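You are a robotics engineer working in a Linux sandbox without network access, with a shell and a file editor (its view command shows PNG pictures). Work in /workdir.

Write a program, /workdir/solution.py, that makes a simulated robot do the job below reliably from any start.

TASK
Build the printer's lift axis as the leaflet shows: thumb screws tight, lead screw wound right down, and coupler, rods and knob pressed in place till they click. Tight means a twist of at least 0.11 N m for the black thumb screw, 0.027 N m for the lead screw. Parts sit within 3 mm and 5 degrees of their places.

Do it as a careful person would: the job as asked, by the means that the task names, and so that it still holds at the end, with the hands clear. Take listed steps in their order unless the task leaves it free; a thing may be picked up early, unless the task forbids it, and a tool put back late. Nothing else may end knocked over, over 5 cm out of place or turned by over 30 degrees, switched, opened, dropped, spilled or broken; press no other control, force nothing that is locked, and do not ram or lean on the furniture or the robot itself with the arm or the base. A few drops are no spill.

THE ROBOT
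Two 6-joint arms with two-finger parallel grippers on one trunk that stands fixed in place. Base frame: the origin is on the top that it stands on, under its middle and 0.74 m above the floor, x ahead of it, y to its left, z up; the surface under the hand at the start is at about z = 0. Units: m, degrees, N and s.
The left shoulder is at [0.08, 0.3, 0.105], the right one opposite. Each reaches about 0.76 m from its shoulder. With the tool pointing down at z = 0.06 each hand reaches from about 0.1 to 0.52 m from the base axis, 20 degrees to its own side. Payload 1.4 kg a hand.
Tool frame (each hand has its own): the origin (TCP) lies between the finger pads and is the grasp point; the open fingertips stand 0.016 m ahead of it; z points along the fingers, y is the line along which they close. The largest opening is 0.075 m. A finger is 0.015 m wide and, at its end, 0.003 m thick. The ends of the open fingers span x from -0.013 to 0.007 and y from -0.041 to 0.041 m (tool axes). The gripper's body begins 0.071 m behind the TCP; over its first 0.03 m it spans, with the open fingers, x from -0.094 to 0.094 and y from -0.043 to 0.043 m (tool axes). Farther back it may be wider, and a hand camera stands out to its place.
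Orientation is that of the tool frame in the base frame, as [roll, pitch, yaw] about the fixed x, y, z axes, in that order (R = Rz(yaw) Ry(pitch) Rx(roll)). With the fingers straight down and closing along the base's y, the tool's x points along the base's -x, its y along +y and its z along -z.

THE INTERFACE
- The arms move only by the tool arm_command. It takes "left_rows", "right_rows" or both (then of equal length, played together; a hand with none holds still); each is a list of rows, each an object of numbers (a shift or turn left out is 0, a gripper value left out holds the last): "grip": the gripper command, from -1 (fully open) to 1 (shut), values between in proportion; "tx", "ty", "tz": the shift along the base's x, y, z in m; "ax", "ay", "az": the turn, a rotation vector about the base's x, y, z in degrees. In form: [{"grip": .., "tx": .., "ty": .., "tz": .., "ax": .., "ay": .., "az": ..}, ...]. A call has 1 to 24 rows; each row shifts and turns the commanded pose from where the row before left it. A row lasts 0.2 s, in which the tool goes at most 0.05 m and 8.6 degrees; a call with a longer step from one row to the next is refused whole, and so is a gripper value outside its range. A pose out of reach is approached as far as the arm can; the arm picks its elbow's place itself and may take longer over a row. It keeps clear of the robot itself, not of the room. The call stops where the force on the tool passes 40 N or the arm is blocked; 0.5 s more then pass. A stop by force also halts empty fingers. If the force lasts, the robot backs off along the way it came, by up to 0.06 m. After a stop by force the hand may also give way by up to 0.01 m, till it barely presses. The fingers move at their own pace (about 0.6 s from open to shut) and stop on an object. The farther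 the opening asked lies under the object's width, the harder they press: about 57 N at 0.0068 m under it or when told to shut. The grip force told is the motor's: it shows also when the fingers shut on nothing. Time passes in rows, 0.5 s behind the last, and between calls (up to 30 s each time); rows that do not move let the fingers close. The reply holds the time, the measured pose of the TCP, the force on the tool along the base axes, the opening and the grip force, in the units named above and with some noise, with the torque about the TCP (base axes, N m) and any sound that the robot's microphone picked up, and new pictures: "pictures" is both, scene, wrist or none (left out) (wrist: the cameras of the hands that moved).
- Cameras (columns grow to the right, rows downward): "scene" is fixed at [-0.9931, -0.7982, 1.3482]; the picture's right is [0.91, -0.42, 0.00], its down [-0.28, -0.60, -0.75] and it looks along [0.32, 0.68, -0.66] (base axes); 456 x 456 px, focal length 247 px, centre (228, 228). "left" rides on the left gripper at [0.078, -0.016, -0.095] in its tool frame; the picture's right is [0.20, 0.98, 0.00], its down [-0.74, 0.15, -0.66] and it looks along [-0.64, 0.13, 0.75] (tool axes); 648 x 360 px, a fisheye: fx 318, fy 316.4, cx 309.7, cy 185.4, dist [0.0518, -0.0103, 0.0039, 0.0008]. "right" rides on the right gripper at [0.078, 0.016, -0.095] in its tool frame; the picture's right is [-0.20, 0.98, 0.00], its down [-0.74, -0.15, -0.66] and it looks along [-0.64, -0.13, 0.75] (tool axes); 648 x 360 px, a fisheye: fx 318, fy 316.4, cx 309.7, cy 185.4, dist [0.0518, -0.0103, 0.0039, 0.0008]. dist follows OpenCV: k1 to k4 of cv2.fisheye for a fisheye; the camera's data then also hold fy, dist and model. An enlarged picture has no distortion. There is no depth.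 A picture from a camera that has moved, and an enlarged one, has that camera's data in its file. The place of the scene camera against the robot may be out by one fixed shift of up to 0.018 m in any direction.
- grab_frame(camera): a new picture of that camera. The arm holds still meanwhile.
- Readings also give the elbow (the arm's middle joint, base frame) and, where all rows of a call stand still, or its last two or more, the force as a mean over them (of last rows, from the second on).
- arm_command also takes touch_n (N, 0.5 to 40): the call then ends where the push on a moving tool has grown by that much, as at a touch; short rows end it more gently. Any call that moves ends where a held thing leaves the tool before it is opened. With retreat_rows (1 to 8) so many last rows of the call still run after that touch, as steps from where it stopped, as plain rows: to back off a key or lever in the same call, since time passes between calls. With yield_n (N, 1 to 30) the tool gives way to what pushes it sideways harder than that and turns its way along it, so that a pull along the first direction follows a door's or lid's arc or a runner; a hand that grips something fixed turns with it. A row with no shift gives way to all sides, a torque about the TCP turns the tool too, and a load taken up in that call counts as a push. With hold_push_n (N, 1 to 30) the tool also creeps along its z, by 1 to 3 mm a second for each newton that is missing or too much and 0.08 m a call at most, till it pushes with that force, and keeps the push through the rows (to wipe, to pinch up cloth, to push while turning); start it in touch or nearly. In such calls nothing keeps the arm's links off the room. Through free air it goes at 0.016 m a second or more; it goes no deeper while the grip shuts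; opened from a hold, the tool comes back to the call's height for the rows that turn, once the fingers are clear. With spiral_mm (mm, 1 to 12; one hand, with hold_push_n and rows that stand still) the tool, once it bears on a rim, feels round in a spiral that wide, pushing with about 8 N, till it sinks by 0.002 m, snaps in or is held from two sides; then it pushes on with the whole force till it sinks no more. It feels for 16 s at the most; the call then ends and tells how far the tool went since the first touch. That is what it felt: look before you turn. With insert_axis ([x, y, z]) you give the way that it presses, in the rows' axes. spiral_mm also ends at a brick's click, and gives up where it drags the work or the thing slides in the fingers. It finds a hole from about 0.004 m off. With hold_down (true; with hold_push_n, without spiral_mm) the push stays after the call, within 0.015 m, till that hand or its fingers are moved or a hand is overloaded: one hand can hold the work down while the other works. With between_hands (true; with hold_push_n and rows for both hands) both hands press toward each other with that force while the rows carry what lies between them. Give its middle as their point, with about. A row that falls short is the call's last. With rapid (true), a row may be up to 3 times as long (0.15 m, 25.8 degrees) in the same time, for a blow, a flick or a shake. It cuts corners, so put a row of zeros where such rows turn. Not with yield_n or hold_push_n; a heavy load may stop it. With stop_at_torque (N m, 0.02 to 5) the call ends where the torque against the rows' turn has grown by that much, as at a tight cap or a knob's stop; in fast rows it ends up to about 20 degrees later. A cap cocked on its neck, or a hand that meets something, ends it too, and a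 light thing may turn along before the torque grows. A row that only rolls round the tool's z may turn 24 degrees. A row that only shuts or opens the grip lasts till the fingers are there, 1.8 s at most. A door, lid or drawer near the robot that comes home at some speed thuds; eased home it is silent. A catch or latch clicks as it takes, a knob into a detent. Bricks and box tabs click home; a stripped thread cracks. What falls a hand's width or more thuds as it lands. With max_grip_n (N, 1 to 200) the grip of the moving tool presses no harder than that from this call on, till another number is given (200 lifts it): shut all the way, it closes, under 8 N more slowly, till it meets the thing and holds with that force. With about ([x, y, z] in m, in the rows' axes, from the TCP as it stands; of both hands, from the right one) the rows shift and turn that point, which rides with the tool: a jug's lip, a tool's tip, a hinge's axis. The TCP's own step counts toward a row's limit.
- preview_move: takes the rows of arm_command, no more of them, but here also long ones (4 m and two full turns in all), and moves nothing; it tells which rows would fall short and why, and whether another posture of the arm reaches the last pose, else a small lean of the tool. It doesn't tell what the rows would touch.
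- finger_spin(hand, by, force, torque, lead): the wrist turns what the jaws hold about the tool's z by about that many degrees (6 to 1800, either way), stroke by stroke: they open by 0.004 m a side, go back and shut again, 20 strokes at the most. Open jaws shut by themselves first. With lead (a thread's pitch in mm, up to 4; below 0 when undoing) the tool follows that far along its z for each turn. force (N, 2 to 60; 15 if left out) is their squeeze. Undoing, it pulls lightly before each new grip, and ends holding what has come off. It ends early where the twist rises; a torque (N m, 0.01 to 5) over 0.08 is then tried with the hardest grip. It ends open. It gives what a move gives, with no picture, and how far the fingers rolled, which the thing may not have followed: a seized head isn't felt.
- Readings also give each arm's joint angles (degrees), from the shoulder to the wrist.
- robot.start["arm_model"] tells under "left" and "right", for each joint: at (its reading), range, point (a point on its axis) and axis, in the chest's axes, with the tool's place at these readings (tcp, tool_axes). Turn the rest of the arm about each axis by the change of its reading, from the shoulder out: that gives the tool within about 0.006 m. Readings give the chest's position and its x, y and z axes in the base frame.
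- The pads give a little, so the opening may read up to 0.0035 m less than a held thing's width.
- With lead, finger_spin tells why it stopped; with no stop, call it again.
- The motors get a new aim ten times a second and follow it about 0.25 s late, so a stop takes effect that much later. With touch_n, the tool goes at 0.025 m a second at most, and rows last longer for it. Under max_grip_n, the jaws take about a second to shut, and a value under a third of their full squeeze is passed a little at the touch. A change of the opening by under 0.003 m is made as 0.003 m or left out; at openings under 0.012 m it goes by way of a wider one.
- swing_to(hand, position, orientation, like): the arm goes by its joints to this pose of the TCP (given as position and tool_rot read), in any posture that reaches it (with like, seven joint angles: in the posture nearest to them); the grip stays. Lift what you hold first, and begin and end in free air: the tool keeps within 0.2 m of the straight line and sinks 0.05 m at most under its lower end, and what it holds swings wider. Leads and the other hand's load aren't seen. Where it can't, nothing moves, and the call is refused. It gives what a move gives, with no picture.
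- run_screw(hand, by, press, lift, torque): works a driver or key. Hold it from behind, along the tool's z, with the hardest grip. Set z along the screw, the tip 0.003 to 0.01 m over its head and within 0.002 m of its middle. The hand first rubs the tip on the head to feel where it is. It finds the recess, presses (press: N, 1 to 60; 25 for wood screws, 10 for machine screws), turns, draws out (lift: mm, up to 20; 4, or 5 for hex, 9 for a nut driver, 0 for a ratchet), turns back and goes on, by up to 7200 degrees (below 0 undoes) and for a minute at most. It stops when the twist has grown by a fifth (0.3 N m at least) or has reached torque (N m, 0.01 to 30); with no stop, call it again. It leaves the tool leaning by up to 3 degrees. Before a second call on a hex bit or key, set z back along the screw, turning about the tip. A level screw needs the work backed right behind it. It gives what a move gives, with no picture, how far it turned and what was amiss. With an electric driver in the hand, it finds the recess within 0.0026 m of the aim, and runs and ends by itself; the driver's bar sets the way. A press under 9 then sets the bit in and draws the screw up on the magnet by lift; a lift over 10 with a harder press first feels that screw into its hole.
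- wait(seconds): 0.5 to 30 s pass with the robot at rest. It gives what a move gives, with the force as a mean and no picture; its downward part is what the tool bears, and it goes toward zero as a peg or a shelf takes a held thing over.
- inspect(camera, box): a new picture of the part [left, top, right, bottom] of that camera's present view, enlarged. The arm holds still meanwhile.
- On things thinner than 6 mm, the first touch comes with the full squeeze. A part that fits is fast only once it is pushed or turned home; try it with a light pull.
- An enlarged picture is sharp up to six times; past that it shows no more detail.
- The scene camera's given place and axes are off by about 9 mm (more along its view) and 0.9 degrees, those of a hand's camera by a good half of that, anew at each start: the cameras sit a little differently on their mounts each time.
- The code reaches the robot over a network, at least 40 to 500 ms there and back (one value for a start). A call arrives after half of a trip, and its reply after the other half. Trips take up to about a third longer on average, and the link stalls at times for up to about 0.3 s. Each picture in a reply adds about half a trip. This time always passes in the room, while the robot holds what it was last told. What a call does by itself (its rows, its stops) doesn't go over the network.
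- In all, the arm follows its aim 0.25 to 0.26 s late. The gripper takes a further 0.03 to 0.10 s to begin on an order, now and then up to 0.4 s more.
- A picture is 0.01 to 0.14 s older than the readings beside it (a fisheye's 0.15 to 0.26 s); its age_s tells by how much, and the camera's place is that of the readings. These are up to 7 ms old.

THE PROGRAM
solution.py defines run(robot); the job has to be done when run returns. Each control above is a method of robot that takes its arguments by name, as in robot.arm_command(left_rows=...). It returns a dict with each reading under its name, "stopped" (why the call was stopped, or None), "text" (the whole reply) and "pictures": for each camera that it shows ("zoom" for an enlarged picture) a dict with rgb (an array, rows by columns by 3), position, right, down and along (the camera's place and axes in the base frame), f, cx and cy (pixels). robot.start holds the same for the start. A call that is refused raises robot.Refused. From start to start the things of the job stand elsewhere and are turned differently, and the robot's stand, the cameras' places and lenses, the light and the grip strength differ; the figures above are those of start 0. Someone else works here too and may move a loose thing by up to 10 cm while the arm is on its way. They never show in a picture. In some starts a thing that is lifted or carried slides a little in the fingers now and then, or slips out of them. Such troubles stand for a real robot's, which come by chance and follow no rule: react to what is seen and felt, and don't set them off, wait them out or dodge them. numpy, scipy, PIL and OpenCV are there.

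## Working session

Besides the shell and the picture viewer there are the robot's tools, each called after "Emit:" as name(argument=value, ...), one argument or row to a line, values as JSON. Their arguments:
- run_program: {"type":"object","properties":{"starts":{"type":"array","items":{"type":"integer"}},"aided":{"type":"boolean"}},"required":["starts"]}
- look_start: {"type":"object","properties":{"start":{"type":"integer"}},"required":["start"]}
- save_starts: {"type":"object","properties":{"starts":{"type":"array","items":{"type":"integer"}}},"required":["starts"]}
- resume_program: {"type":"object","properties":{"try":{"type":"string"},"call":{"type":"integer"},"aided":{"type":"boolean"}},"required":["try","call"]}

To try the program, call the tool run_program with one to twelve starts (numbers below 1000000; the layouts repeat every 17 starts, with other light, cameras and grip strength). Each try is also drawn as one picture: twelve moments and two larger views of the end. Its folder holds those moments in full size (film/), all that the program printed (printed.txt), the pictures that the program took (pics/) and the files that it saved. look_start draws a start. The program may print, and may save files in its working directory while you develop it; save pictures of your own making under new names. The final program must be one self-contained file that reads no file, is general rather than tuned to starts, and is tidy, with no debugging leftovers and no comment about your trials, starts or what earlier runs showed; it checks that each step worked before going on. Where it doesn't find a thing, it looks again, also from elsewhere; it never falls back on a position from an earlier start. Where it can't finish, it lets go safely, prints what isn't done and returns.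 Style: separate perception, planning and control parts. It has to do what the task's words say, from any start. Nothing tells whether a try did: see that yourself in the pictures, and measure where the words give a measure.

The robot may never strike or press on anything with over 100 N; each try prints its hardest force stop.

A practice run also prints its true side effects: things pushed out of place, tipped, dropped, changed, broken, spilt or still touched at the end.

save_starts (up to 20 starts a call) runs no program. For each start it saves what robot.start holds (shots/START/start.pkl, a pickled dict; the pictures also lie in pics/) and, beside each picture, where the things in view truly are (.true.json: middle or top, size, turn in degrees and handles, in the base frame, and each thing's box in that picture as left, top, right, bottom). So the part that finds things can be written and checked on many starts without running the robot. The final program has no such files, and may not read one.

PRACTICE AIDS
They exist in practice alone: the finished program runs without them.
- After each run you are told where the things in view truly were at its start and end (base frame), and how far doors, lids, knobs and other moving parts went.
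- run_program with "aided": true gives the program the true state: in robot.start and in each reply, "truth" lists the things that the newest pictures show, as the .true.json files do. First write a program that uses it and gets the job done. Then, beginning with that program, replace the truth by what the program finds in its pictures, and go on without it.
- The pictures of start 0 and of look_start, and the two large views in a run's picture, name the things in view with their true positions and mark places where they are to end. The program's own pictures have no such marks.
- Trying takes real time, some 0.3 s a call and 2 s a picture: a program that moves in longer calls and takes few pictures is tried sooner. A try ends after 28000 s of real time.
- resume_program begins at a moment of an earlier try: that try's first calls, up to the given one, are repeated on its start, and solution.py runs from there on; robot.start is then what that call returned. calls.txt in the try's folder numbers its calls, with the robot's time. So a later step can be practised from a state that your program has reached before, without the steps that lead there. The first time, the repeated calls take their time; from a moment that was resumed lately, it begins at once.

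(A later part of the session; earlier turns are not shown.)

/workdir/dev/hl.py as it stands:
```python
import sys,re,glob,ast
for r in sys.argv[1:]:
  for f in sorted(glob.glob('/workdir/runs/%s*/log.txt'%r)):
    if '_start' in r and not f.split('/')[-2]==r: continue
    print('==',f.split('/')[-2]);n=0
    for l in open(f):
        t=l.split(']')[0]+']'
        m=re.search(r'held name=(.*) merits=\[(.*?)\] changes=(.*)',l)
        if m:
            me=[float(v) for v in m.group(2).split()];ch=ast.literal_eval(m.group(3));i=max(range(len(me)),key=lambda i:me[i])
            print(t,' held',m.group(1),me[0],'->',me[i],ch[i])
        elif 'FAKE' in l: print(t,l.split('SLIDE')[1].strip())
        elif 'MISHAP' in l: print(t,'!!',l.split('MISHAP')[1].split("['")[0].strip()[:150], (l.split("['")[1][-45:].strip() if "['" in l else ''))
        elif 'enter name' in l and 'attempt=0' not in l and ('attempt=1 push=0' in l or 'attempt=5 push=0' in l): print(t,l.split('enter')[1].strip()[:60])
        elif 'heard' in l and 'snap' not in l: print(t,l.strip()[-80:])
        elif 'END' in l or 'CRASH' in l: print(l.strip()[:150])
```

Emit:
run_program(
  starts=[0,8,12,13,14,15,16],
  aided=true,
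)

```text
start 0: the program ran to its end; ended at 2163 s after 1363 calls; force stops 0; side effects: none; picture: runs/047_start0/film.png
truly, at the start (base frame, m): axis foot middle [0.156, 0.019, 0.023], turned -165.0 degrees; lift motor middle [0.309, 0.166, 0.03], turned 72.0 degrees; stop sleeve middle [0.326, 0.059, 0.03], turned -61.0 degrees; stop sleeve middle [0.282, -0.007, 0.03], turned -164.0 degrees; brass bushing middle [0.234, -0.089, 0.012], turned -109.0 degrees; lift carriage middle [0.134, -0.15, 0.01], turned -134.0 degrees; top block middle [0.26, -0.348, 0.009], turned 107.0 degrees; black thumb screw middle [0.379, -0.193, 0.009], turned -34.0 degrees; guide rod middle [0.312, -0.086, 0.09], turned 90.0 degrees; black thumb screw middle [0.36, -0.27, 0.009], turned -49.0 degrees; guide rod middle [0.312, -0.128, 0.09], turned 90.0 degrees; shaft coupler middle [0.281, 0.059, 0.01], turned 1.0 degrees; lead screw middle [0.312, -0.17, 0.073], turned 90.0 degrees; jog knob middle [0.261, 0.246, 0.009], turned 16.0 degrees; leaflet middle [0.489, 0.155, 0.133], turned -96.0 degrees; filament drive wheel middle [0.28, 0.422, 0.009], turned 90.0 degrees
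truly, at the end (base frame, m): axis foot middle [0.172, -0.003, 0.023], turned -144.0 degrees; lift motor middle [0.172, -0.004, 0.038], turned 126.0 degrees; motor strap middle [0.172, -0.003, 0.05], turned -145.0 degrees; brass bushing middle [0.138, -0.028, 0.101], turned 63.0 degrees; brass bushing middle [0.207, 0.021, 0.101], turned -170.0 degrees; lift carriage middle [0.172, -0.003, 0.098], turned -144.0 degrees; top block middle [0.172, -0.003, 0.175], turned -144.0 degrees; lead screw middle [0.172, -0.003, 0.138], turned 96.0 degrees; jog knob middle [0.172, -0.003, 0.202], turned -68.0 degrees; output bearing middle [0.217, 0.422, 0.004], turned 90.0 degrees; output carrier middle [0.147, 0.435, 0.018], turned -105.0 degrees; ring gear middle [0.164, 0.526, 0.015], turned -82.0 degrees; gearbox cover middle [0.274, 0.509, 0.007], turned -100.0 degrees; leaflet middle [0.491, 0.65, 0.133], turned -90.0 degrees; planet carrier middle [0.147, 0.765, 0.014], turned -70.0 degrees; leaflet middle [0.489, 0.155, 0.133], turned -96.0 degrees
The lift axis is built.

start 8: the program ran to its end; ended at 1517 s after 927 calls; force stops 0; side effects: none; picture: runs/047_start8/film.png
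truly, at the start (base frame, m): axis foot middle [0.288, -0.011, 0.023], turned -166.0 degrees; lift motor middle [0.192, 0.141, 0.03], turned 108.0 degrees; motor strap middle [0.271, 0.264, 0.004], turned -93.0 degrees; stop sleeve middle [0.419, 0.02, 0.03], turned 160.0 degrees; brass bushing middle [0.402, 0.074, 0.012], turned -123.0 degrees; brass bushing middle [0.233, 0.368, 0.012], turned -93.0 degrees; lift carriage middle [0.144, -0.123, 0.01], turned 7.0 degrees; top block middle [0.258, -0.209, 0.009], turned -66.0 degrees; black thumb screw middle [0.486, -0.252, 0.009], turned -49.0 degrees; guide rod middle [0.412, -0.036, 0.09], turned 90.0 degrees; black thumb screw middle [0.494, -0.276, 0.009], turned -42.0 degrees; guide rod middle [0.412, -0.078, 0.09], turned 90.0 degrees; shaft coupler middle [0.456, 0.28, 0.01], turned -139.0 degrees; lead screw middle [0.412, -0.12, 0.073], turned 90.0 degrees; jog knob middle [0.314, 0.139, 0.009], turned 86.0 degrees; filament drive wheel middle [0.38, 0.472, 0.009], turned 90.0 degrees
truly, at the end (base frame, m): axis foot middle [0.287, -0.011, 0.023], turned -165.0 degrees; stop sleeve middle [0.247, -0.021, 0.058], turned -171.0 degrees; brass bushing middle [0.402, 0.074, 0.012], turned -123.0 degrees; brass bushing middle [0.233, 0.368, 0.012], turned -93.0 degrees; lift carriage middle [0.136, -0.072, 0.01], turned 12.0 degrees; top block middle [0.258, -0.209, 0.009], turned -66.0 degrees; guide rod middle [0.328, 0.0, 0.093], turned 104.0 degrees; guide rod middle [0.246, -0.021, 0.093], turned 119.0 degrees; shaft coupler middle [0.287, -0.011, 0.069], turned -118.0 degrees; lead screw middle [0.412, -0.12, 0.073], turned 90.0 degrees; output carrier middle [0.247, 0.485, 0.018], turned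 -105.0 degrees; output bearing middle [0.317, 0.472, 0.004], turned 90.0 degrees; ring gear middle [0.264, 0.576, 0.015], turned -82.0 degrees; filament drive wheel middle [0.38, 0.472, 0.009], turned 90.0 degrees; gearbox cover middle [0.374, 0.559, 0.007], turned -100.0 degrees
Stopped, as the carriage is not where it was. Not done: fit the carriage, fit the bushing 1, fit the bushing 2, seat the bushings, fit the lead screw, wind the lead screw down, fit the top block, fit the knob

start 12: the program ran to its end; ended at 1584 s after 786 calls; force stops 0; side effects: la rod1 is still touched; picture: runs/047_start12/film.png
truly, at the start (base frame, m): axis foot middle [0.292, -0.062, 0.023], turned -71.0 degrees; lift motor middle [0.427, -0.01, 0.03], turned 23.0 degrees; stop sleeve middle [0.334, 0.166, 0.03], turned 111.0 degrees; stop sleeve middle [0.408, 0.241, 0.03], turned 136.0 degrees; brass bushing middle [0.263, 0.207, 0.012], turned 90.0 degrees; lift carriage middle [0.249, -0.215, 0.01], turned 137.0 degrees; top block middle [0.26, -0.348, 0.009], turned 64.0 degrees; black thumb screw middle [0.453, -0.262, 0.009], turned 38.0 degrees; guide rod middle [0.412, -0.136, 0.09], turned 90.0 degrees; black thumb screw middle [0.445, -0.309, 0.009], turned 90.0 degrees; guide rod middle [0.412, -0.178, 0.09], turned 90.0 degrees; shaft coupler middle [0.312, 0.073, 0.01], turned 65.0 degrees; lead screw middle [0.412, -0.22, 0.073], turned 90.0 degrees; jog knob middle [0.319, 0.119, 0.009], turned 175.0 degrees; filament drive wheel middle [0.38, 0.372, 0.009], turned 90.0 degrees; output bearing middle [0.317, 0.372, 0.004], turned 90.0 degrees
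truly, at the end (base frame, m): axis foot middle [0.292, -0.062, 0.023], turned -71.0 degrees; lift motor middle [0.292, -0.062, 0.038], turned 19.0 degrees; motor strap middle [0.292, -0.062, 0.05], turned -72.0 degrees; stop sleeve middle [0.334, 0.166, 0.03], turned 111.0 degrees; brass bushing middle [0.187, -0.097, 0.012], turned -12.0 degrees; stop sleeve middle [0.408, 0.241, 0.03], turned 136.0 degrees; brass bushing middle [0.263, 0.207, 0.012], turned 90.0 degrees; lift carriage middle [0.249, -0.215, 0.01], turned 137.0 degrees; top block middle [0.26, -0.348, 0.009], turned 64.0 degrees; black thumb screw middle [0.321, -0.052, 0.053], turned 57.0 degrees; guide rod middle [0.278, -0.022, 0.093], turned 123.0 degrees; black thumb screw middle [0.262, -0.072, 0.053], turned -17.0 degrees; guide rod middle [0.203, -0.441, 0.209], turned 32.0 degrees; shaft coupler middle [0.292, -0.062, 0.069], turned -164.0 degrees; lead screw middle [0.412, -0.22, 0.073], turned 90.0 degrees; jog knob middle [0.319, 0.119, 0.009], turned 175.0 degrees
Stopped, as the rod 2 cannot reach its place in this grasp. Not done: fit the rod 2, fit the sleeve 1, fit the sleeve 2, fit the carriage, fit the bushing 1, fit the bushing 2, seat the bushings, fit the lead screw, wind the lead screw down, fit the top block, fit the knob
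The right hand is not clear, as there is no place to set the rod 2 down.

start 13: the program ran to its end; ended at 1968 s after 1287 calls; force stops 0; side effects: none; picture: runs/047_start13/film.png
truly, at the start (base frame, m): axis foot middle [0.242, -0.028, 0.023], turned 42.0 degrees; lift motor middle [0.19, 0.231, 0.03], turned 179.0 degrees; stop sleeve middle [0.474, -0.125, 0.03], turned 88.0 degrees; brass bushing middle [0.255, -0.248, 0.012], turned -172.0 degrees; stop sleeve middle [0.264, -0.156, 0.03], turned -161.0 degrees; brass bushing middle [0.392, 0.201, 0.012], turned 0.0 degrees; lift carriage middle [0.21, -0.329, 0.01], turned 4.0 degrees; top block middle [0.341, -0.332, 0.009], turned 74.0 degrees; black thumb screw middle [0.293, -0.209, 0.009], turned -23.0 degrees; guide rod middle [0.412, -0.136, 0.09], turned 90.0 degrees; black thumb screw middle [0.481, -0.367, 0.009], turned -179.0 degrees; guide rod middle [0.412, -0.178, 0.09], turned 90.0 degrees; shaft coupler middle [0.436, -0.005, 0.01], turned -72.0 degrees; lead screw middle [0.412, -0.22, 0.073], turned 90.0 degrees; jog knob middle [0.287, 0.144, 0.009], turned 97.0 degrees; filament drive wheel middle [0.38, 0.372, 0.009], turned 90.0 degrees
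truly, at the end (base frame, m): axis foot middle [0.243, -0.028, 0.023], turned 41.0 degrees; motor strap middle [0.243, -0.028, 0.05], turned -139.0 degrees; brass bushing middle [0.275, 0.0, 0.101], turned -37.0 degrees; lift carriage middle [0.243, -0.028, 0.098], turned 42.0 degrees; top block middle [0.243, -0.028, 0.175], turned 41.0 degrees; lead screw middle [0.243, -0.028, 0.138], turned 132.0 degrees; jog knob middle [0.243, -0.028, 0.202], turned 93.0 degrees; ring gear middle [0.264, 0.476, 0.015], turned -82.0 degrees; output bearing middle [0.317, 0.372, 0.004], turned 90.0 degrees; gearbox cover middle [0.374, 0.459, 0.007], turned -100.0 degrees; filament drive wheel middle [0.38, 0.372, 0.009], turned 90.0 degrees; planet carrier middle [0.247, 0.715, 0.014], turned -70.0 degrees
The lift axis is built.

start 14: the program ran to its end; ended at 2436 s after 1385 calls; force stops 0; side effects: none; picture: runs/047_start14/film.png
truly, at the start (base frame, m): axis foot middle [0.308, -0.264, 0.023], turned 26.0 degrees; lift motor middle [0.29, 0.095, 0.03], turned -24.0 degrees; motor strap middle [0.263, 0.177, 0.004], turned -89.0 degrees; stop sleeve middle [0.17, -0.069, 0.03], turned 131.0 degrees; brass bushing middle [0.357, 0.17, 0.012], turned 96.0 degrees; stop sleeve middle [0.139, 0.149, 0.03], turned -102.0 degrees; brass bushing middle [0.376, 0.268, 0.012], turned 160.0 degrees; lift carriage middle [0.424, 0.05, 0.01], turned -178.0 degrees; top block middle [0.224, 0.012, 0.009], turned 172.0 degrees; black thumb screw middle [0.373, -0.157, 0.009], turned 63.0 degrees; guide rod middle [0.412, -0.036, 0.09], turned 90.0 degrees; black thumb screw middle [0.458, -0.191, 0.009], turned -91.0 degrees; guide rod middle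 [0.412, -0.078, 0.09], turned 90.0 degrees; lead screw middle [0.412, -0.12, 0.073], turned 90.0 degrees; jog knob middle [0.422, 0.35, 0.009], turned 91.0 degrees; filament drive wheel middle [0.38, 0.472, 0.009], turned 90.0 degrees
truly, at the end (base frame, m): axis foot middle [0.309, -0.264, 0.023], turned 26.0 degrees; lift motor middle [0.308, -0.264, 0.038], turned 116.0 degrees; motor strap middle [0.308, -0.264, 0.05], turned -154.0 degrees; stop sleeve middle [0.347, -0.245, 0.058], turned -53.0 degrees; brass bushing middle [0.271, -0.282, 0.101], turned 45.0 degrees; stop sleeve middle [0.271, -0.282, 0.058], turned -166.0 degrees; brass bushing middle [0.346, -0.245, 0.101], turned 116.0 degrees; lift carriage middle [0.309, -0.264, 0.098], turned -154.0 degrees; top block middle [0.309, -0.264, 0.175], turned -154.0 degrees; black thumb screw middle [0.295, -0.236, 0.053], turned -131.0 degrees; black thumb screw middle [0.322, -0.292, 0.053], turned -125.0 degrees; guide rod middle [0.271, -0.282, 0.093], turned 55.0 degrees; shaft coupler middle [0.308, -0.264, 0.069], turned 128.0 degrees; lead screw middle [0.309, -0.264, 0.138], turned 11.0 degrees; jog knob middle [0.309, -0.264, 0.202], turned 146.0 degrees; output carrier middle [0.247, 0.485, 0.018], turned -105.0 degrees
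The lift axis is built.

start 15: the program ran to its end; ended at 1430 s after 777 calls; force stops 0; side effects: la rod0 is still touched; picture: runs/047_start15/film.png
truly, at the start (base frame, m): axis foot middle [0.187, -0.082, 0.023], turned -114.0 degrees; lift motor middle [0.314, -0.128, 0.03], turned -39.0 degrees; motor strap middle [0.267, 0.126, 0.004], turned -77.0 degrees; brass bushing middle [0.397, -0.039, 0.012], turned -85.0 degrees; stop sleeve middle [0.388, 0.001, 0.03], turned -69.0 degrees; brass bushing middle [0.369, 0.148, 0.012], turned -170.0 degrees; lift carriage middle [0.158, -0.254, 0.01], turned -89.0 degrees; top block middle [0.292, 0.062, 0.009], turned 1.0 degrees; black thumb screw middle [0.333, -0.243, 0.009], turned 134.0 degrees; guide rod middle [0.412, -0.136, 0.09], turned 90.0 degrees; black thumb screw middle [0.383, -0.342, 0.009], turned 155.0 degrees; guide rod middle [0.412, -0.178, 0.09], turned 90.0 degrees; shaft coupler middle [0.244, 0.206, 0.01], turned -128.0 degrees; lead screw middle [0.412, -0.22, 0.073], turned 90.0 degrees; jog knob middle [0.395, 0.239, 0.009], turned -93.0 degrees; filament drive wheel middle [0.38, 0.372, 0.009], turned 90.0 degrees
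truly, at the end (base frame, m): axis foot middle [0.188, -0.08, 0.023], turned -117.0 degrees; lift motor middle [0.188, -0.08, 0.038], turned -27.0 degrees; motor strap middle [0.188, -0.08, 0.05], turned -117.0 degrees; stop sleeve middle [0.08, 0.098, 0.03], turned -170.0 degrees; brass bushing middle [0.397, -0.039, 0.012], turned -85.0 degrees; stop sleeve middle [0.388, 0.001, 0.03], turned -69.0 degrees; brass bushing middle [0.369, 0.148, 0.012], turned -170.0 degrees; lift carriage middle [0.158, -0.254, 0.01], turned -89.0 degrees; top block middle [0.292, 0.062, 0.009], turned 1.0 degrees; black thumb screw middle [0.16, -0.066, 0.053], turned -159.0 degrees; guide rod middle [0.198, -0.445, 0.156], turned -31.0 degrees; black thumb screw middle [0.215, -0.094, 0.053], turned -54.0 degrees; guide rod middle [0.412, -0.178, 0.09], turned 90.0 degrees; shaft coupler middle [0.188, -0.08, 0.069], turned 126.0 degrees; lead screw middle [0.412, -0.22, 0.073], turned 90.0 degrees; jog knob middle [0.395, 0.239, 0.009], turned -93.0 degrees
Stopped, as the rod 1 cannot reach its place in this grasp. Not done: fit the rod 1, fit the rod 2, fit the sleeve 1, fit the sleeve 2, fit the carriage, fit the bushing 1, fit the bushing 2, seat the bushings, fit the lead screw, wind the lead screw down, fit the top block, fit the knob
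The right hand is not clear, as there is no place to set the rod 1 down.

start 16: the program ran to its end; ended at 1907 s after 1252 calls; force stops 0; side effects: none; picture: runs/047_start16/film.png
truly, at the start (base frame, m): axis foot middle [0.219, 0.089, 0.023], turned -162.0 degrees; motor strap middle [0.352, 0.25, 0.004], turned -70.0 degrees; stop sleeve middle [0.327, -0.09, 0.03], turned -162.0 degrees; brass bushing middle [0.385, 0.102, 0.012], turned -127.0 degrees; stop sleeve middle [0.301, 0.378, 0.03], turned -69.0 degrees; brass bushing middle [0.407, 0.184, 0.012], turned -72.0 degrees; lift carriage middle [0.323, -0.183, 0.01], turned -24.0 degrees; top block middle [0.205, -0.094, 0.009], turned 109.0 degrees; black thumb screw middle [0.455, -0.169, 0.009], turned -60.0 degrees; guide rod middle [0.412, -0.036, 0.09], turned 90.0 degrees; black thumb screw middle [0.446, -0.259, 0.009], turned -146.0 degrees; guide rod middle [0.412, -0.078, 0.09], turned 90.0 degrees; shaft coupler middle [0.279, 0.23, 0.01], turned 37.0 degrees; lead screw middle [0.412, -0.12, 0.073], turned 90.0 degrees; jog knob middle [0.456, 0.167, 0.009], turned -62.0 degrees; filament drive wheel middle [0.38, 0.472, 0.009], turned 90.0 degrees
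truly, at the end (base frame, m): axis foot middle [0.219, 0.089, 0.023], turned -161.0 degrees; lift motor middle [0.219, 0.089, 0.038], turned -71.0 degrees; motor strap middle [0.219, 0.089, 0.05], turned -161.0 degrees; stop sleeve middle [0.179, 0.075, 0.058], turned 143.0 degrees; brass bushing middle [0.18, 0.075, 0.101], turned -131.0 degrees; lift carriage middle [0.219, 0.089, 0.098], turned 19.0 degrees; top block middle [0.219, 0.089, 0.175], turned 19.0 degrees; guide rod middle [0.259, 0.103, 0.093], turned -146.0 degrees; lead screw middle [0.219, 0.089, 0.138], turned 125.0 degrees; jog knob middle [0.219, 0.089, 0.202], turned -89.0 degrees; output carrier middle [0.247, 0.485, 0.018], turned -105.0 degrees; ring gear middle [0.264, 0.576, 0.015], turned -82.0 degrees; filament drive wheel middle [0.38, 0.472, 0.009], turned 90.0 degrees; gearbox cover middle [0.374, 0.559, 0.007], turned -100.0 degrees; planet carrier middle [0.247, 0.815, 0.014], turned -70.0 degrees
The lift axis is built.
```

```bash
cd /workdir/dev; python3 hl.py 047 2>&1 | cut -c1-260 | head -120
```

```text
== 047_start0
[324 516]  held screw 2 0.82 -> 0.86 [5, 0, 1, 1, -13, -1]
[325 520] !! Setback the screw 2 has slid in the fingers fit', 'put', 'lower', 'enter', 'look']
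[339 528]  held screw 2 0.91 -> 0.91 [1, 0, 0, 0, -2, 0]
[351 536]  held screw 2 0.92 -> 0.92 [0, 0, 0, 0, 0, 0]
[357 547] name=screw 2 attempt=1 push=0.0 past=6.5256 F=[0.7 0.  0.3]
[835 1362]  held sleeve 1 0.87 -> 0.87 [0, 0, 0, 0, 0, 0]
[847 1370]  held sleeve 1 0.87 -> 0.87 [0, 0, 0, 0, 0, 0]
[850 1376] name=sleeve 1 attempt=1 push=0.0 past=3.9328 F=[ 1.4 -0.9 -0
[872 1415]  thing left the tool; the commanded pose is now the measured one ['heard: thud']
[872 1417] !! Setback the right arm stopped: stopped in row 6 (right hand): the held thing left the tool; the commanded pose is now the measured one ', 'arrive', 'approach', 'travel', 'follow']
[902 1500]  held sleeve 2 0.89 -> 0.89 [0, 0, 0, 0, 0, 0]
[941 1564]  held sleeve 2 0.86 -> 0.86 [0, 0, -1, 0, 1, 0]
[1036 1712]  held bushing 2 0.75 -> 0.8 [4, 0, -1, 0, -9, 0]
[1037 1715] !! Setback the bushing 2 has slid in the fingers fit', 'put', 'lower', 'enter', 'look']
[1048 1724]  held bushing 2 0.86 -> 0.86 [-3, 0, 1, 0, 7, 0]
[1049 1728] !! Setback the bushing 2 has slid in the fingers fit', 'put', 'lower', 'enter', 'look']
[1061 1734]  held bushing 2 0.87 -> 0.87 [0, 0, 0, 0, 1, 0]
[1073 1743]  held bushing 2 0.87 -> 0.87 [-1, 0, 1, 0, 1, 0]
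[1077 1750] name=bushing 2 attempt=1 push=0.0 past=5.4984 F=[ 1.1 -0.4  
[1340 2125]  held knob 0.67 -> 0.67 [0, 0, 0, 0, 0, 0]
[1343 2130] name=knob attempt=1 push=0.0 past=4.725 F=[ 0.4 -1.   1.6]
[1363 2163] END foot [0.172, -0.003] -144 | top block [0, 0, -1]/0 | knob [0, 0, 0]/0
== 047_start12
[121 241] motor to find [-0.9 -0.  -5.7  0.  -1.9 -0. ]
[121 241] !! BadGrasp the motor cannot reach its place in this grasp fit', 'put', '__init__']
[128 251]  held motor 0.27 -> 0.86 [-1, 0, -6, 0, -2, 0]
[144 278] motor to find [-5.1  0.  -4.   0.   5.5  0. ]
[144 278] !! BadGrasp the motor cannot reach its place in this grasp fit', 'put', '__init__']
[151 290]  held motor 0.22 -> 0.85 [-4, 0, -4, 0, 5, 0]
[174 324]  held motor 0.72 -> 0.84 [0, 0, 1, 0, 0, 0]
[194 365] strap to find [-2.7 -0.  -3.8 -0.   2.3 -0. ]
[206 377]  held strap 0.57 -> 0.88 [-4, 0, -3, 0, 2, 0]
[232 448] screw 1 to find [-1.  -0.  -1.3 -0.   2.3 -0. ]
[240 472]  held screw 1 0.9 -> 0.9 [0, 0, -1, 0, 2, 0]
[269 523] screw 1 to find [ 5.2  0.  -5.6  0.  -5.6 -0. ]
[281 537]  held screw 1 0.5 -> 0.73 [11, 0, -4, 0, -16, 0]
[282 546] !! Setback the screw 1 has slid in the fingers fit', 'put', 'lower', 'enter', 'look']
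[296 557]  held screw 1 0.72 -> 0.83 [1, 0, -3, 0, -4, 0]
[323 620] screw 2 to find [ 2.9  0.  -6.5  0.  -5.4  0. ]
[328 632]  held screw 2 0.29 -> 0.78 [1, -1, -9, 0, -4, 0]
[347 666] screw 2 to find [-0.8 -0.  -3.8 -0.   4.3 -0. ]
[359 680]  held screw 2 0.85 -> 0.85 [0, 0, -3, 0, 4, 0]
[650 1351] coupler to find [ 1.5 -0.  -3.6 -0.  -1.1 -0. ]
[662 1369]  held coupler 0.47 -> 0.83 [1, 0, -5, 0, 2, 0]
[727 1491] rod 2 to find [ 4.5  0.  -8.   0.  -2.6  0. ]
[739 1509] !! Setback the rod 2 sticks above its place fit', 'put', 'lower']
[742 1513] !! BadGrasp the rod 2 cannot reach its place in this grasp fit', 'put', '__init__']
[745 1517] !! Setback there is no place to set the rod 2 down recover', 'set_down']
[748 1522] !! Setback there is no place to set the rod 2 down recover', 'set_down']
[751 1526] !! BadGrasp the rod 2 cannot reach its place in this grasp fit', 'put', '__init__']
[754 1530] !! Setback there is no place to set the rod 2 down recover', 'set_down']
[757 1535] !! Setback there is no place to set the rod 2 down recover', 'set_down']
[760 1540] !! BadGrasp the rod 2 cannot reach its place in this grasp fit', 'put', '__init__']
[763 1544] !! Setback there is no place to set the rod 2 down recover', 'set_down']
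[766 1548] !! Setback there is no place to set the rod 2 down recover', 'set_down']
[769 1552] !! BadGrasp the rod 2 cannot reach its place in this grasp fit', 'put', '__init__']
[772 1557] !! Setback there is no place to set the rod 2 down recover', 'set_down']
[775 1561] !! Setback there is no place to set the rod 2 down recover', 'set_down']
[778 1566] !! BadGrasp the rod 2 cannot reach its place in this grasp fit', 'put', '__init__']
[786 1583] END foot [0.292, -0.062] -71 | coupler [0, 0, -1]/0 | rod 1 [0, 0, 0]/0
== 047_start13
[212 359]  held screw 1 0.73 -> 0.84 [-4, 0, 2, 0, 16, 0]
[250 400]  held screw 1 0.32 -> 0.87 [-4, 0, 6, 0, 13, 0]
[251 404] !! Setback the screw 1 has slid in the fingers fit', 'put', 'lower', 'enter', 'look']
[264 411]  held screw 1 0.9 -> 0.9 [0, 0, 0, 0, 1, 0]
[700 1169]  held coupler 0.8 -> 0.8 [0, 0, 0, 0, 1, 0]
[708 1180] name=coupler attempt=1 push=0.0 past=5.1438 F=[ 1.  -0.2 -0.
[754 1246] !! Setback the rod 1 does not go in fit', 'put', 'lower', 'enter']
[768 1265]  held rod 1 0.61 -> 0.63 [-1, 1, 0, 0, 0, 0]
[901 1436]  held sleeve 2 0.86 -> 0.86 [0, 0, 0, 0, 0, 0]
[905 1443] name=sleeve 2 attempt=1 push=0.0 past=4.4813 F=[-0.6  1.6  1
[990 1545]  held bushing 1 0.26 -> 0.88 [0, 0, -4, 1, 1, 1]
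[1062 1620]  held lead screw 0.47 -> 0.54 [-1, -1, 0, 0, 1, 0]
[1228 1889]  held top block 0.72 -> 0.72 [0, 0, 0, 0, 0, 0]
[1231 1897] name=top block attempt=1 push=0.0 past=3.8673 F=[1.1 0.9 0.4
[1287 1968] END foot [0.243, -0.028] 41 | top block [0, 0, -1]/0 | knob [0, 0, 0]/0
== 047_start14
[166 314] strap to find [ 1.2 -0.  -4.9  0.   4.2 -0. ]
[183 350]  held strap 0.39 -> 0.84 [2, 0, -5, 0, 4, 0]
[184 357] !! Setback the strap has slid in the fingers fit', 'put', 'lower', 'enter', 'look']
[199 375]  held strap 0.9 -> 0.9 [0, 0, 0, 0, 0, 0]
[228 439]  held screw 1 0.35 -> 0.63 [-11, 0, -2, 0, 21, 0]
[283 503]  held screw 1 0.89 -> 0.89 [0, 0, 0, 0, 0, 0]
[291 517] name=screw 1 attempt=1 push=0.0 past=4.8773 F=[ 0.  -0.1  1.
[308 549] screw 2 to find [ 0.6 -0.  -5.6 -0.  -1.3  0. ]
[312 556]  held screw 2 0.31 -> 0.81 [3, 0, -5, 0, -1, 0]
[680 1275]  held coupler 0.88 -> 0.88 [1, 0, 0, 0, 0, 0]
[692 1295] name=coupler attempt=1 push=0.0 past=0.7492 F=[-1.3 -0.6  1.
[772 1420] rod 1 to find [ 6.4  0.  -6.6  0.  -4.3 -0. ]
[785 1447]  held rod 1 0.41 -> 0.6 [6, 0, -5, 0, -4, 0]
[786 1452] !! Setback the rod 1 has slid in the fingers fit', 'put', 'lower', 'enter', 'look']
[799 1472]  held rod 1 0.69 -> 0.69 [0, 0, 0, 0, 0, 0]
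[827 1520] rod 2 to find [ 9.4  0.  -6.7  0.  -3.8 -0. ]
[840 1546]  held rod 2 0.49 -> 0.58 [6, 0, -7, 0, -2, 0]
[841 1551] !! Setback the rod 2 has slid in the fingers fit', 'put', 'lower', 'enter', 'look']
[854 1570]  held rod 2 0.7 -> 0.7 [0, 0, 1, 0, 0, 0]
[879 1617] sleeve 1 to find [-3.8 -0.  -2.8 -0.   1.8 -0. ]
[890 1634]  held sleeve 1 0.47 -> 0.74 [-4, 0, -2, 0, 2, 0]
[903 1646]  held sleeve 1 0.79 -> 0.79 [0, 0, 0, 0, 0, 0]
[906 1654] name=sleeve 1 attempt=1 push=0.0 past=1.3192 F=[-1.1  1.   2
[928 1689] sleeve 2 to find [ 6.5 -0.  -0.4 -0.  -4.8 -0. ]
[940 1706]  held sleeve 2 0.9 -> 0.9 [5, 0, 0, 0, -5, 0]
[941 1711] !! Setback the sleeve 2 has slid in the fingers fit', 'put', 'lower', 'enter', 'look']
[953 1721]  held sleeve 2 0.93 -> 0.93 [0, 0, 0, 0, 0, 0]
[1064 1907]  held bushing 2 0.89 -> 0.89 [1, 0, 1, 0, 0, 0]
[1083 1936] lead screw to find [-9.6 -0.  -9.7 -0.   5.1 -0. ]
[1094 1945]  held lead screw 0.46 -> 0.72 [-11, 0, -6, 0, 6, 1]
[1095 1951] !! Setback the lead screw has slid in the fingers fit', 'put', 'lower', 'enter', 'look']
[1108 1962]  held lead screw 0.74 -> 0.74 [0, 0, -1, 0, 0, 0]
[1241 2222] top block to find [-0.7 -0.  -3.6  0.  -5.1  0. ]
[1258 2246]  held top block 0.21 -> 0.52 [-2, 0, -4, 0, -5, 0]
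[1259 2253] !! Setback the top block has slid in the fingers fit', 'put', 'lower', 'enter', 'look']
[1273 2260]  held top block 0.64 -> 0.68 [0, 0, 0, 0, 0, 0]
[1294 2280]  held top block 0.69 -> 0.69 [0, 0, 1, 0, 0, 0]
[1297 2291] name=top block attempt=1 push=0.0 past=1.1026 F=[ 0.8 -0.8  
[1314 2315] name=top block attempt=5 push=0.0 past=4.7446 F=[ 1.3  0.5 -
[1352 2374] knob to find [ 0.2 -0.  -3.8  0.   4.4 -0. ]
[1360 2399]  held knob 0.79 -> 0.79 [-1, 0, -2, 0, 4, 0]
[1385 2436] END foot [0.309, -0.264] 26 | top block [0, 0, -1]/0 | knob [0, 0, 0]/0
```

```bash
cd /workdir/dev; cat src/g_tgrasp.py
```

```text
class Hold:
    """A way to pinch a part: its width there, the heights and sideways places of the pinch (best first),
    how much wider the fingers open to take it and the way they leave it by, in the tool's axes; all in mm.

    The pads may be skewed against the part's axis (by 90 degrees they pinch it endwise) and turned about it,
    and those on a round part that lies may slant against the level."""

    TILTS = np.array([0, 10, 20, 26, 32, 38, 44, 50, 55, 60, 70, 80, 90, 105, 120, 135, 150, 165])

    def __init__(self, width, heights, places=(0,), spare=13, way_out=(0, 0, -45), skews=(0,), turns=(0,), slants=(0,)):
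        self.width, self.heights, self.places = width * MM, np.array(heights) * MM, np.array(places) * MM
        self.spare, self.way_out, self.slants = spare * MM, np.array(way_out) * MM, slants
        options = list(itertools.product(enumerate(self.heights), self.places, skews, turns,
                                         np.union1d(self.TILTS, -self.TILTS), np.array([0, 2, 3.5, 5]) * MM))
        self.tools = np.array([shift(place, 0, height) @ turn(Z, turned) @ turn(X, skew_) @ turn(Y, -tilt) @ DOWN
                               @ shift(*-PINCH - depth * Z) for (_, height), place, skew_, turned, tilt, depth in options])
        self.costs = np.array([0.25 * rank + 40 * abs(place) + abs(skew_ - skews[0]) / 60 + 300 * depth
                               for (rank, _), place, skew_, *_, depth in options])
        self.shallow = np.array([depth > 0 for *_, depth in options])

    def narrow(self):
        return Hold(self.width / MM, self.heights / MM, self.places / MM, 6, self.way_out / MM, slants=SLANTS)

    def backed(self, poses, share=1.0):
        return poses @ shift(*share * self.way_out)

    def grasps(self, name, pose=np.eye(4)):
        """Tool poses in a part's frame that come at it from above, and their costs; a fallen part may be pinched less deep."""
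        steep = ((pose @ spins_of(name, pose))[:, 2, :3] @ self.tools[:, :3, 2].T).min(0) < -np.cos(np.radians(48))
        chosen = steep & (~self.shallow | (lean_of(pose) > 45))
        return self.tools[chosen], self.costs[chosen]


SIDEWAYS, SLANTS = (-30, 0, -10), (0, 14, -14, 26, -26)
HOLDS = {
    'foot': Hold(54, (21,), (36, -36, 42, -42)),
    'motor': Hold(42, (30, 32.5)),
    'strap': Hold(34, (8.6, 9.4, 10.4), (0, 18, -18)),
    'screw': Hold(17, (27,)),
    'coupler': Hold(19, (15, 18)),
    'rod': Hold(10, (108, 116, 100, 125, 135), way_out=SIDEWAYS),
    'sleeve': Hold(20, (48, 54, 40, 30, 20, 12)),
    'carriage': Hold(34, (9.2, 10), (0, 22, -22, 40, -40)),
    'bushing': Hold(21, (20.5,)),
    'lead screw': Hold(8, (85, 95, 105, 75, 65), way_out=SIDEWAYS),
    'top block': Hold(34, (9.5, 11), (0, 22, -22)),
    'knob': Hold(26, (9.5, 11)),
}
SHANK_HOLD = Hold(4.8, (8, 5), (0, 2, -2), 11, skews=(0, 18, -18), slants=SLANTS)
SHAFT_HOLD = Hold(5, (53,), spare=15, turns=range(0, 90, 10))
WEIGHTS = {'foot': 2.0, 'motor': 2.7, 'rod': 1.0, 'carriage': 0.5, 'lead screw': 0.5, 'top block': 0.5}
SLIDES = [shift(*PINCH - 0.003 * Z) @ turn(Y, angle) @ shift(*-PINCH) for angle in (5, -5)]
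SPARE_TO_LEAVE, HOVER = 0.008, 0.016
# The least gap to other things and the least degrees to a joint's limit: as a rule, and where nothing else serves.
MARGINS = ((0.0008, 1.5), (-0.001, 0.0), (-0.002, -1.5))


def hold_of(name):
    return HOLDS[kind_of(name)]


def holds_for(name, pose):
    """The usual hold of a part, then those for one that lies close to something."""
    length = bounds(shape_of(name))[1][2] / MM
    holds = [hold_of(name), hold_of(name).narrow()]
    if 75 < lean_of(pose) < 105 and length < 62:
        holds.append(Hold(length, (length / 2,), spare=9, skews=(90,)))
        holds += [SHANK_HOLD] * (kind_of(name) == 'screw')
    return holds + [SHAFT_HOLD] * (name == 'motor' and lean_of(pose) < 20)


def squared(grasp):
    """A skewed grasp as it is once the closing pads have turned the part square to them."""
    skew_, pinch = np.degrees(np.arcsin(np.clip(grasp[2, 1], -1, 1))), shift(*apply(grasp, PINCH))
    return pinch @ turn(np.cross(Z, grasp[:3, 1]), skew_) @ inverse(pinch) @ grasp if 1 < abs(skew_) < 45 else grasp


def spins_of(name, pose, slants=(0,)):
    """The turns about its axis under which a part at this pose looks the same and can be pinched level or at these slants."""
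    count, firsts = symmetry_of(name) or 24, [0.0]
    if is_lying(pose):
        count, firsts = 2, firsts if symmetry_of(name) else heading(pose[2, :2]) + np.array(slants)
    return np.array([turn(Z, first + 360 * k / count) for first in firsts for k in range(count)])


class Seat:
    """Where a part is to go and how it gets there; heights are in mm above that place.

    At each entry the part meets something narrow, at its rest it stops by its own weight, and it may
    be let go by as much as its fall above that. The guides are the parts that it is fitted to."""

    def __init__(self, pose, entries=(), guides=(), rest=0, fall=0, push=0, thread=None, parent='foot'):
        self.pose, self.parent, self.guides, self.push, self.thread = pose, parent, guides, push, thread
        self.entries, self.rest, self.fall = np.array(entries) * MM, rest * MM, fall * MM
        self.top = max(self.entries, default=0.0)

    def falls(self):
        return [fall for fall in np.array([0, 5, 10, 16, 24, 34, 46]) * MM if fall <= self.fall]


class Thread:
    """A thread's pitch in mm, how it is held and squeezed (N) for winding, and the twist (N m) that ends a stroke.

    The fingers follow the sinking screw over its last so many mm."""

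    def __init__(self, pitch, hold, squeeze, twist=None, follow=0):
        self.pitch, self.hold, self.squeeze, self.twist, self.follow = pitch * MM, hold, squeeze, twist, follow * MM


class Move:
    """A planned way to take a part: by which hand, under which spin of the part, and where it will be left."""

    def __init__(self, cost, hand, hold, grasp, spin, seat):
        self.cost, self.hand, self.hold, self.grasp, self.spin, self.seat = cost, hand, hold, grasp, spin, seat


def cheapest(moves):
    return min((move for move in moves if move and move.cost < np.inf), key=lambda move: move.cost, default=None)


def station_costs(full, bare, hold, poses, rises, push, least_gap, least_slack):
    """For tool poses at which a part is taken or left: how poor each is; inf where it can't be done.

    The open hand must be able to back off, the hand with the part to stand so much higher, and the
    motors to aim far enough for the push."""
    stops = [(full, hold.backed(poses, share)) for share in (0, 0.33, 1)]
    stops += [(bare, moved(poses, rise * Z)) for rise in rises]
    cost = (np.degrees(np.arccos(np.clip(-poses[:, 2, 2], -1, 1))) / 32) ** 2
    alive = np.flatnonzero(np.all([full.slack(full.belief.solve(full.hand, stop)) > least_slack for _, stop in stops], 0))
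    if push and len(alive):
        q = full.belief.solve(full.hand, poses[alive])
        ahead = yielding(full.hand, q, push)
        cost[alive] += 0.4 * np.maximum(0, 2 - full.slack(q + ahead)) + (push / strongest_push(full.hand, q)) ** 2
    for space, stop in stops:
        q, gap = space.postures(stop[alive], least_slack)
        good = gap >= least_gap
        alive, q, gap = alive[good], q[good], gap[good]
        cost[alive] += 0.6 * np.exp(-gap / 0.003) + 0.5 * np.exp(-space.slack(q) / 4) + 0.1 * (q[:, 4] / 40) ** 2 + space.ill_luck(q)
    result = np.full(len(poses), np.inf)
    result[alive] = cost[alive]
    return result


class Planner:
    """Chooses hands, grasps, viewpoints and spots on the table."""

    def __init__(self, link, belief):
        self.link, self.belief, self.clutter, self.margins = link, belief, list(UNSEEN), MARGINS[0]

    def boldly(self, plan, *arguments):
        """Makes a plan with ever smaller margins till there is one; None if there is none."""
        try:
            for self.margins in MARGINS:
                result = plan(*arguments)
                if result is not None:
                    break
            return result
        finally:
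            self.margins = MARGINS[0]

    def blocks(self, without=None):
        return self.clutter + self.belief.blocks(without)

    def body(self, hand, postures=()):
        q = np.vstack([self.belief.true_joints(hand), *postures])
        return body_balls(self.belief, hand, q, self.link.opening(hand))

    def space(self, hand, others_postures=(), opening=None):
        """The room as it is now, and with the other arm also at these postures."""
        held, cargo = self.belief.held_by(hand), None
        if held:
            cargo = part_balls(held)
            cargo[:, :3] = apply(self.belief.local[held], cargo[:, :3])
        return Space(self.belief, hand, self.blocks(held), opening or self.link.opening(hand), cargo,
                     self.body(OTHER[hand], others_postures))

    def stations(self, hand, name, pose, hold, grasps, rises, spare, push=0):
        """For each grasp: the cost of taking or leaving a part at a pose, and the best spin for it."""
        spins, blocks, opening = spins_of(name, pose, hold.slants), self.blocks(name), hold.width + spare
        full = Space(self.belief, hand, blocks + blocks_of(name, pose), opening)
        poses = (pose @ spins @ grasps[:, None]).reshape(-1, 4, 4)
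        cost = station_costs(full, Space(self.belief, hand, blocks, opening), hold, poses, rises, push, *self.margins)
        cost = cost.reshape(-1, len(spins))
        return cost.min(1), spins[cost.argmin(1)]

    def lift_for(self, name):
        """How far a part is raised to be free of what it stands in."""
        if self.belief.parent[name] == 'foot':
            return SEATS[name].top + HOVER - self.misfit(name)[0][2]
        return 0.032 if name in RACKED else 0.02

    def misfit(self, name):
        """How far a part on the foot lies from its seat, and by what angle it is turned from it."""
        T = inverse(SEATS[name].pose) @ self.belief.local[name]
        turned = wrap(yaw_of(T), 360 / symmetry_of(name)) if symmetry_of(name) else 0.0
        return apply(T, middle_of(name)) - middle_of(name), float(np.hypot(lean_of(T), turned))

    def taking(self, hand, name, pose, hold, grasps):
        return self.stations(hand, name, pose, hold, grasps, [self.lift_for(name)], hold.spare)

    def leaving(self, hand, name, seat, hold, grasps):
        """For each grasp: the cost of bringing a part to its seat, its spin there and the height it is let go at."""
        cost, spins = np.full(len(grasps), np.inf), np.tile(np.eye(4), (len(grasps), 1, 1))
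        heights = np.zeros(len(grasps))
        for fall in seat.falls():
            open_ = np.flatnonzero(cost > 90 * fall + 1)
            if len(open_):
                height = (0.0 if seat.push else seat.rest) + fall
                rises = np.linspace(0, seat.top + HOVER - height, 2 + int(seat.top / 0.04))[1:]
                pose = moved(self.belief.pose(seat.parent) @ seat.pose, height * Z)
                new, spin = self.stations(hand, name, pose, hold, grasps[open_], rises, SPARE_TO_LEAVE, seat.push / 2)
                better = new + 90 * fall < cost[open_]
                chosen = open_[better]
                cost[chosen], spins[chosen], heights[chosen] = new[better] + 90 * fall, spin[better], height
        return cost, spins, heights

    def delivery(self, hand, name, seat, hold):
        """For a held part: the cost of bringing it to a seat, its spin there and the height it is let go at; or None."""
        (cost,), (spin,), (height,) = self.leaving(hand, name, seat, hold, inverse(self.belief.local[name])[None])
        return (cost, spin, height) if cost < np.inf else None

    def respin(self, name, move):
        """The spin under which a move's grasp takes a part as it lies now, or None."""
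        (cost,), (spin,) = self.taking(move.hand, name, self.belief.pose(name), move.hold, move.grasp[None])
        return spin if cost < np.inf else None

    def jostling(self, name, before, after):
        """How deep a part that turns from one pose to another would swing into its neighbours."""
        balls = part_balls(name)
        then, now = gaps(np.array([apply(pose, balls[:, :3]) for pose in (before, after)]), balls[:, 3], self.blocks(name))
        return max(0.0, (np.minimum(then, 0.002) - now).max())

    def takes(self, name, pose, hold):
        """The ways to take a part from a pose: for each hand that can, the best grasps with their spins and costs."""
        (grasps, costs), found = hold.grasps(name, pose), []
        for hand in HANDS if len(grasps) else ():
            take, spins = self.taking(hand, name, pose, hold, grasps)
            for i in np.flatnonzero(np.isfinite(take) & (np.abs(grasps[:, 2, 1]) > 0.1)):
                take[i] += 1500 * self.jostling(name, pose, pose @ spins[i] @ grasps[i] @ inverse(squared(grasps[i])))
            best = np.argsort(costs + take)[:min(160, np.isfinite(take).sum())]
            if len(best):
                found.append((hand, hold, grasps[best], spins[best], (costs + take)[best]))
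        return found

    def direct(self, name, takes, seat):
        """The best of some ways to take a part by which it comes to a seat in one hand, also if it slides a little; or None."""
        moves = []
        for hand, hold, grasps, spins, costs in takes:
            held = np.array([squared(grasp) for grasp in grasps])
            total = costs + self.leaving(hand, name, seat, hold, held)[0]
            best = np.flatnonzero(total < total.min() + 1.2)
            for slide in SLIDES if seat.parent == 'foot' and len(best) > 1 else ():
                total[best] += 0.6 * np.isinf(self.leaving(hand, name, seat, hold, held[best] @ slide)[0])
            moves.append(Move(total.min(), hand, hold, grasps[total.argmin()], spins[total.argmin()], seat))
        return cheapest(moves)

    def pressing(self, name, seat):
        """The best way to pinch a part that rests on its seat, so as to push it home; or None."""
        hold, moves = hold_of(name), []
        grasps, costs = hold.grasps(name)
        for hand in HANDS:
            cost, spins = self.stations(hand, name, self.belief.pose(name), hold, grasps, [], SPARE_TO_LEAVE, 2 * seat.push)
            best = (cost + costs).argmin()
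            moves.append(Move(cost[best] + costs[best], hand, hold, grasps[best], spins[best], seat))
        return cheapest(moves)

    def free_spots(self, name):
        """A few spots on the table with room for a part, near it and in good reach."""
        grid = np.array(list(itertools.product(np.arange(0.1, 0.46, 0.015), np.arange(-0.48, 0.48, 0.015), [0.008])))
        room = np.min([block.distance(grid) for block in self.blocks(name) + TRUNK], 0)
        spare = room - reach_of(name)
        wishes = [self.belief.pose(name)[:2, 3], (0.28, 0.0), (0.38, 0.0), (0.32, 0.2), (0.32, -0.2), (0.2, 0.1), (0.2, -0.1)]
        cost = cdist(wishes, grid[:, :2]) + 4 * np.maximum(0, 0.035 - spare) + (spare < 0.008)
        return grid[np.unique(cost.argmin(1)), :2]

    def rests(self, name):
        """Steady poses for a part on free spots of the table."""
        rests = [rest for rest in resting_poses(name)
                 if lean_of(rest) < 120 and abs(rest[2, 1]) < 0.5 and heart_of(name)[2] * rest[2, 2] < 2 * hold_of(name).width]
        if name in ('carriage', 'top block') and lean_of(self.belief.pose(name)) > 70:
            rests.append(laid_down(name, turn(Y, 90)))
        return [on_table(*spot, yaw) @ rest for spot, rest in itertools.product(self.free_spots(name), rests)
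                for yaw in yaws_of(name, rest, 45 if is_lying(rest) else 30)]

    def relay(self, name, takes):
        """The best move to a spot on the table from which a part can be brought on to its seat, or None."""
        moves = []
        for via in self.rests(name) if takes else ():
            first = self.direct(name, takes, Seat(via, parent='base'))
            if first and 0.5 * first.cost + 2 < min([np.inf] + [move.cost for move in moves]):
                onward = self.direct(name, self.takes(name, via, hold_of(name)), SEATS[name])
                first.cost = 0.5 * first.cost + 2 + (onward.cost if onward else 20 + lean_of(via) / 20)
                moves.append(first)
        return cheapest(moves)

    def refuge(self, hand, name, hold):
        """The best place to set a held part down: on the table or in its hole of the stand; or None."""
        seats = [Seat(pose, parent='base', fall=16) for pose in self.rests(name)]
        if name in RACKED and 'stand' in self.belief.local:
            seats.append(Seat(RACKED[name], [(top_of('stand')[2] - RACKED[name][2, 3]) / MM], fall=5, parent='stand'))
        ways = [(self.delivery(hand, name, seat, hold), seat) for seat in seats]
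        return min(((way[0], seat) for way, seat in ways if way), key=lambda option: option[0], default=(0, None))[1]

    def strain(self, foot):
        """The cost of the hardest part to fit with the foot at a pose; round parts can be fitted from any side."""
        before, worst = self.belief.snapshot(), 0.0
        self.belief.local['foot'] = foot
        for name, seat in SEATS.items():
            if symmetry_of(name) and worst < np.inf:
                grasps, costs = hold_of(name).grasps(name)
                worst = max(worst, min((costs + self.leaving(hand, name, seat, hold_of(name), grasps)[0]).min() for hand in HANDS))
            self.belief.put(name, 'foot', seat.pose, spread(1, 1))
        self.belief.go_back(before)
        return worst

    def foot_site(self):
        """A pose a little way off at which the foot serves better than where it stands, or None."""
        foot, balls = self.belief.pose('foot'), part_balls('foot')
        best = (min(self.strain(foot), 99) - 1.5, None)
        ways = [(0, 0)] + [0.03 * np.array([np.cos(a), np.sin(a)]) for a in np.radians(np.arange(0, 360, 60))]
        for way, angle in itertools.product(ways, (0, 22, -22)) if best[0] > 4 else ():
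            site = moved(foot, np.r_[way, 0.0]) @ turn(Z, angle)
            if gaps(apply(site, balls[:, :3] * [1, 1, 0]) + 0.01 * Z, 0.0, self.blocks('foot') + TRUNK).min() > 0.0095:
                best = min(best, (self.strain(site) + 10 * norm(way) + abs(angle) / 100, site), key=lambda option: option[0])
        return best[1]

    def transfer(self, name):
        """The next move that brings a part toward its seat, or None. Clutter mapped right at the part may be the part itself."""
        pose = self.belief.pose(name)
        for radius in (0.0, 0.016, 0.024, 0.034):
            if radius:
                self.clutter[0].carve(apply(pose, heart_of(name)), radius)
            for hold in holds_for(name, pose):
                takes = self.takes(name, pose, hold)
                move = self.direct(name, takes, SEATS[name]) if hold.width == hold_of(name).width else None
                if move is None or move.cost > 9:
                    move = cheapest([move, self.relay(name, takes)])
                if move:
                    return move
        return None

    def handier(self, name):
        """The next move for a part, which first changes names with its twin if that is easier to take."""
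        move, twin = self.transfer(name), name.replace('1', '2')
        if twin != name and self.belief.parent[name] == self.belief.parent.get(twin) == 'base' and (not move or move.cost > 6):
            self.belief.swap(name, twin)
            other = self.transfer(name)
            if other and (not move or other.cost < move.cost - 1):
                return other
            self.belief.swap(name, twin)
        return move

    def clearing(self, name):
        """A loose part that lies close to another and a move that sets it aside, or None."""
        heart = apply(self.belief.pose(name), heart_of(name))[None]
        loose = [other for other in SEATS if other != name and self.belief.parent.get(other) == 'base']
        away = {other: min(block.distance(heart)[0] for block in blocks_of(other, self.belief.pose(other))) for other in loose}
        for other in sorted(loose, key=away.get):
            pose = self.belief.pose(other)
            for hold in holds_for(other, pose) if away[other] < reach_of(name) + 0.02 else ():
                move = self.relay(other, self.takes(other, pose, hold))
                if move:
                    return other, move
        return None

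    def lookouts(self, hand, target, distances, elevations, others_postures=(), berth=0.022, tried=(), along=None):
        """Postures from which a hand's camera sees a point, best along some line, and how poor each is."""
        space, mount = self.space(hand, others_postures), self.belief.local[camera_of(hand)]
        for rolls, asides in (((-22, 0, 22), (0,)), ((-50, 0, 50), (-32, 32))):
            poses = viewing_poses(mount, target, distances, elevations, rolls, asides)
            q, gap = space.postures(poses, 3)
            if (gap > berth).sum() > 8:
                break
        q, eye = q[gap > berth], (poses[gap > berth] @ mount)[:, :3, 3]
        distance = np.linalg.norm(eye - target, axis=1)
        sight = target + unit(eye - target)[:, None] * np.array([12, 18, 25, 33, 42, 52, 64, 78, 94, 112, 135])[:, None] * MM
        hidden = (gaps(sight, 0.002, space.blocks) < 0).any(1)
        shaded = (cdist(sight[:, 3:].reshape(-1, 3), space.other[0]) < space.other[1] + 0.012).any(1).reshape(-1, 8).any(1)
        cost = 2.0 * hidden + 3.0 * shaded + 2.5 * (SIDE[hand] * q[:, 0] < -100) + 6 * distance + space.ill_luck(q)
        cost += np.linalg.norm((q - self.belief.true_joints(hand)) * JOINT_SWEEP, axis=1)
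        if along is not None:
            aligned = np.abs(unit(eye - target) @ along)
            q, eye, cost = q[aligned > 0.33], eye[aligned > 0.33], (cost + 5 * (1 - aligned))[aligned > 0.33]
        for place in tried:
            cost += 3 * np.exp(-(np.linalg.norm(unit(eye - target) - unit(place - target), axis=1) / 0.5) ** 2)
        return q, cost

    def strokes(self, name, seat):
        """The hand, grasp and tool headings that wind a screw farthest in one stroke, and the heading to come by; or None."""
        hold, best = seat.thread.hold, (0.0, None)
        axis = frame(origin=(self.belief.pose(seat.parent) @ seat.pose)[:3, 3])
        grasps, costs = hold.grasps(name)
        angles = np.arange(0, -360, -10.0)
        poses = axis @ np.array([turn(Z, angle) for angle in angles]) @ grasps[:, None]
        raised = moved(poses, seat.thread.follow * Z)
        for hand in HANDS:
            space = Space(self.belief, hand, self.blocks(name), hold.width + hold.spare)
            q, gap = space.postures(poses, 4)
            free = (gap > 0.0012) & (space.postures(raised, 4)[1] > 0.0012)
            doors = np.all([space.postures(hold.backed(raised, share), 2)[1] > 0.0012 for share in (0.33, 0.67, 1)], 0)
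            onward = free & np.roll(free, -1, 1) & (np.abs(np.roll(q, -1, 1) - q).max(2) < 25)
            for grasp, cost, row, door, postures in zip(grasps, costs, onward, doors, q):
                lengths = [np.r_[np.roll(row, -first), False].argmin() for first in range(len(row))]
                first = int(np.argmax(lengths))
                steps = np.arange(lengths[first] + 1)
                ways_in = steps[np.roll(door, -first)[steps]]
                cost += 5 * space.ill_luck(np.roll(postures, -first, 0)[steps]).max()
                merit = lengths[first] / (1 + 0.1 * cost + (180 - lean_of(grasp)) / 100)
                if lengths[first] > 2 and len(ways_in) and merit > best[0]:
                    headings = angles[first] - 10 * steps
                    best = (merit, (hand, grasp, headings, headings[ways_in[len(ways_in) // 3]]))
        return best[1]
```

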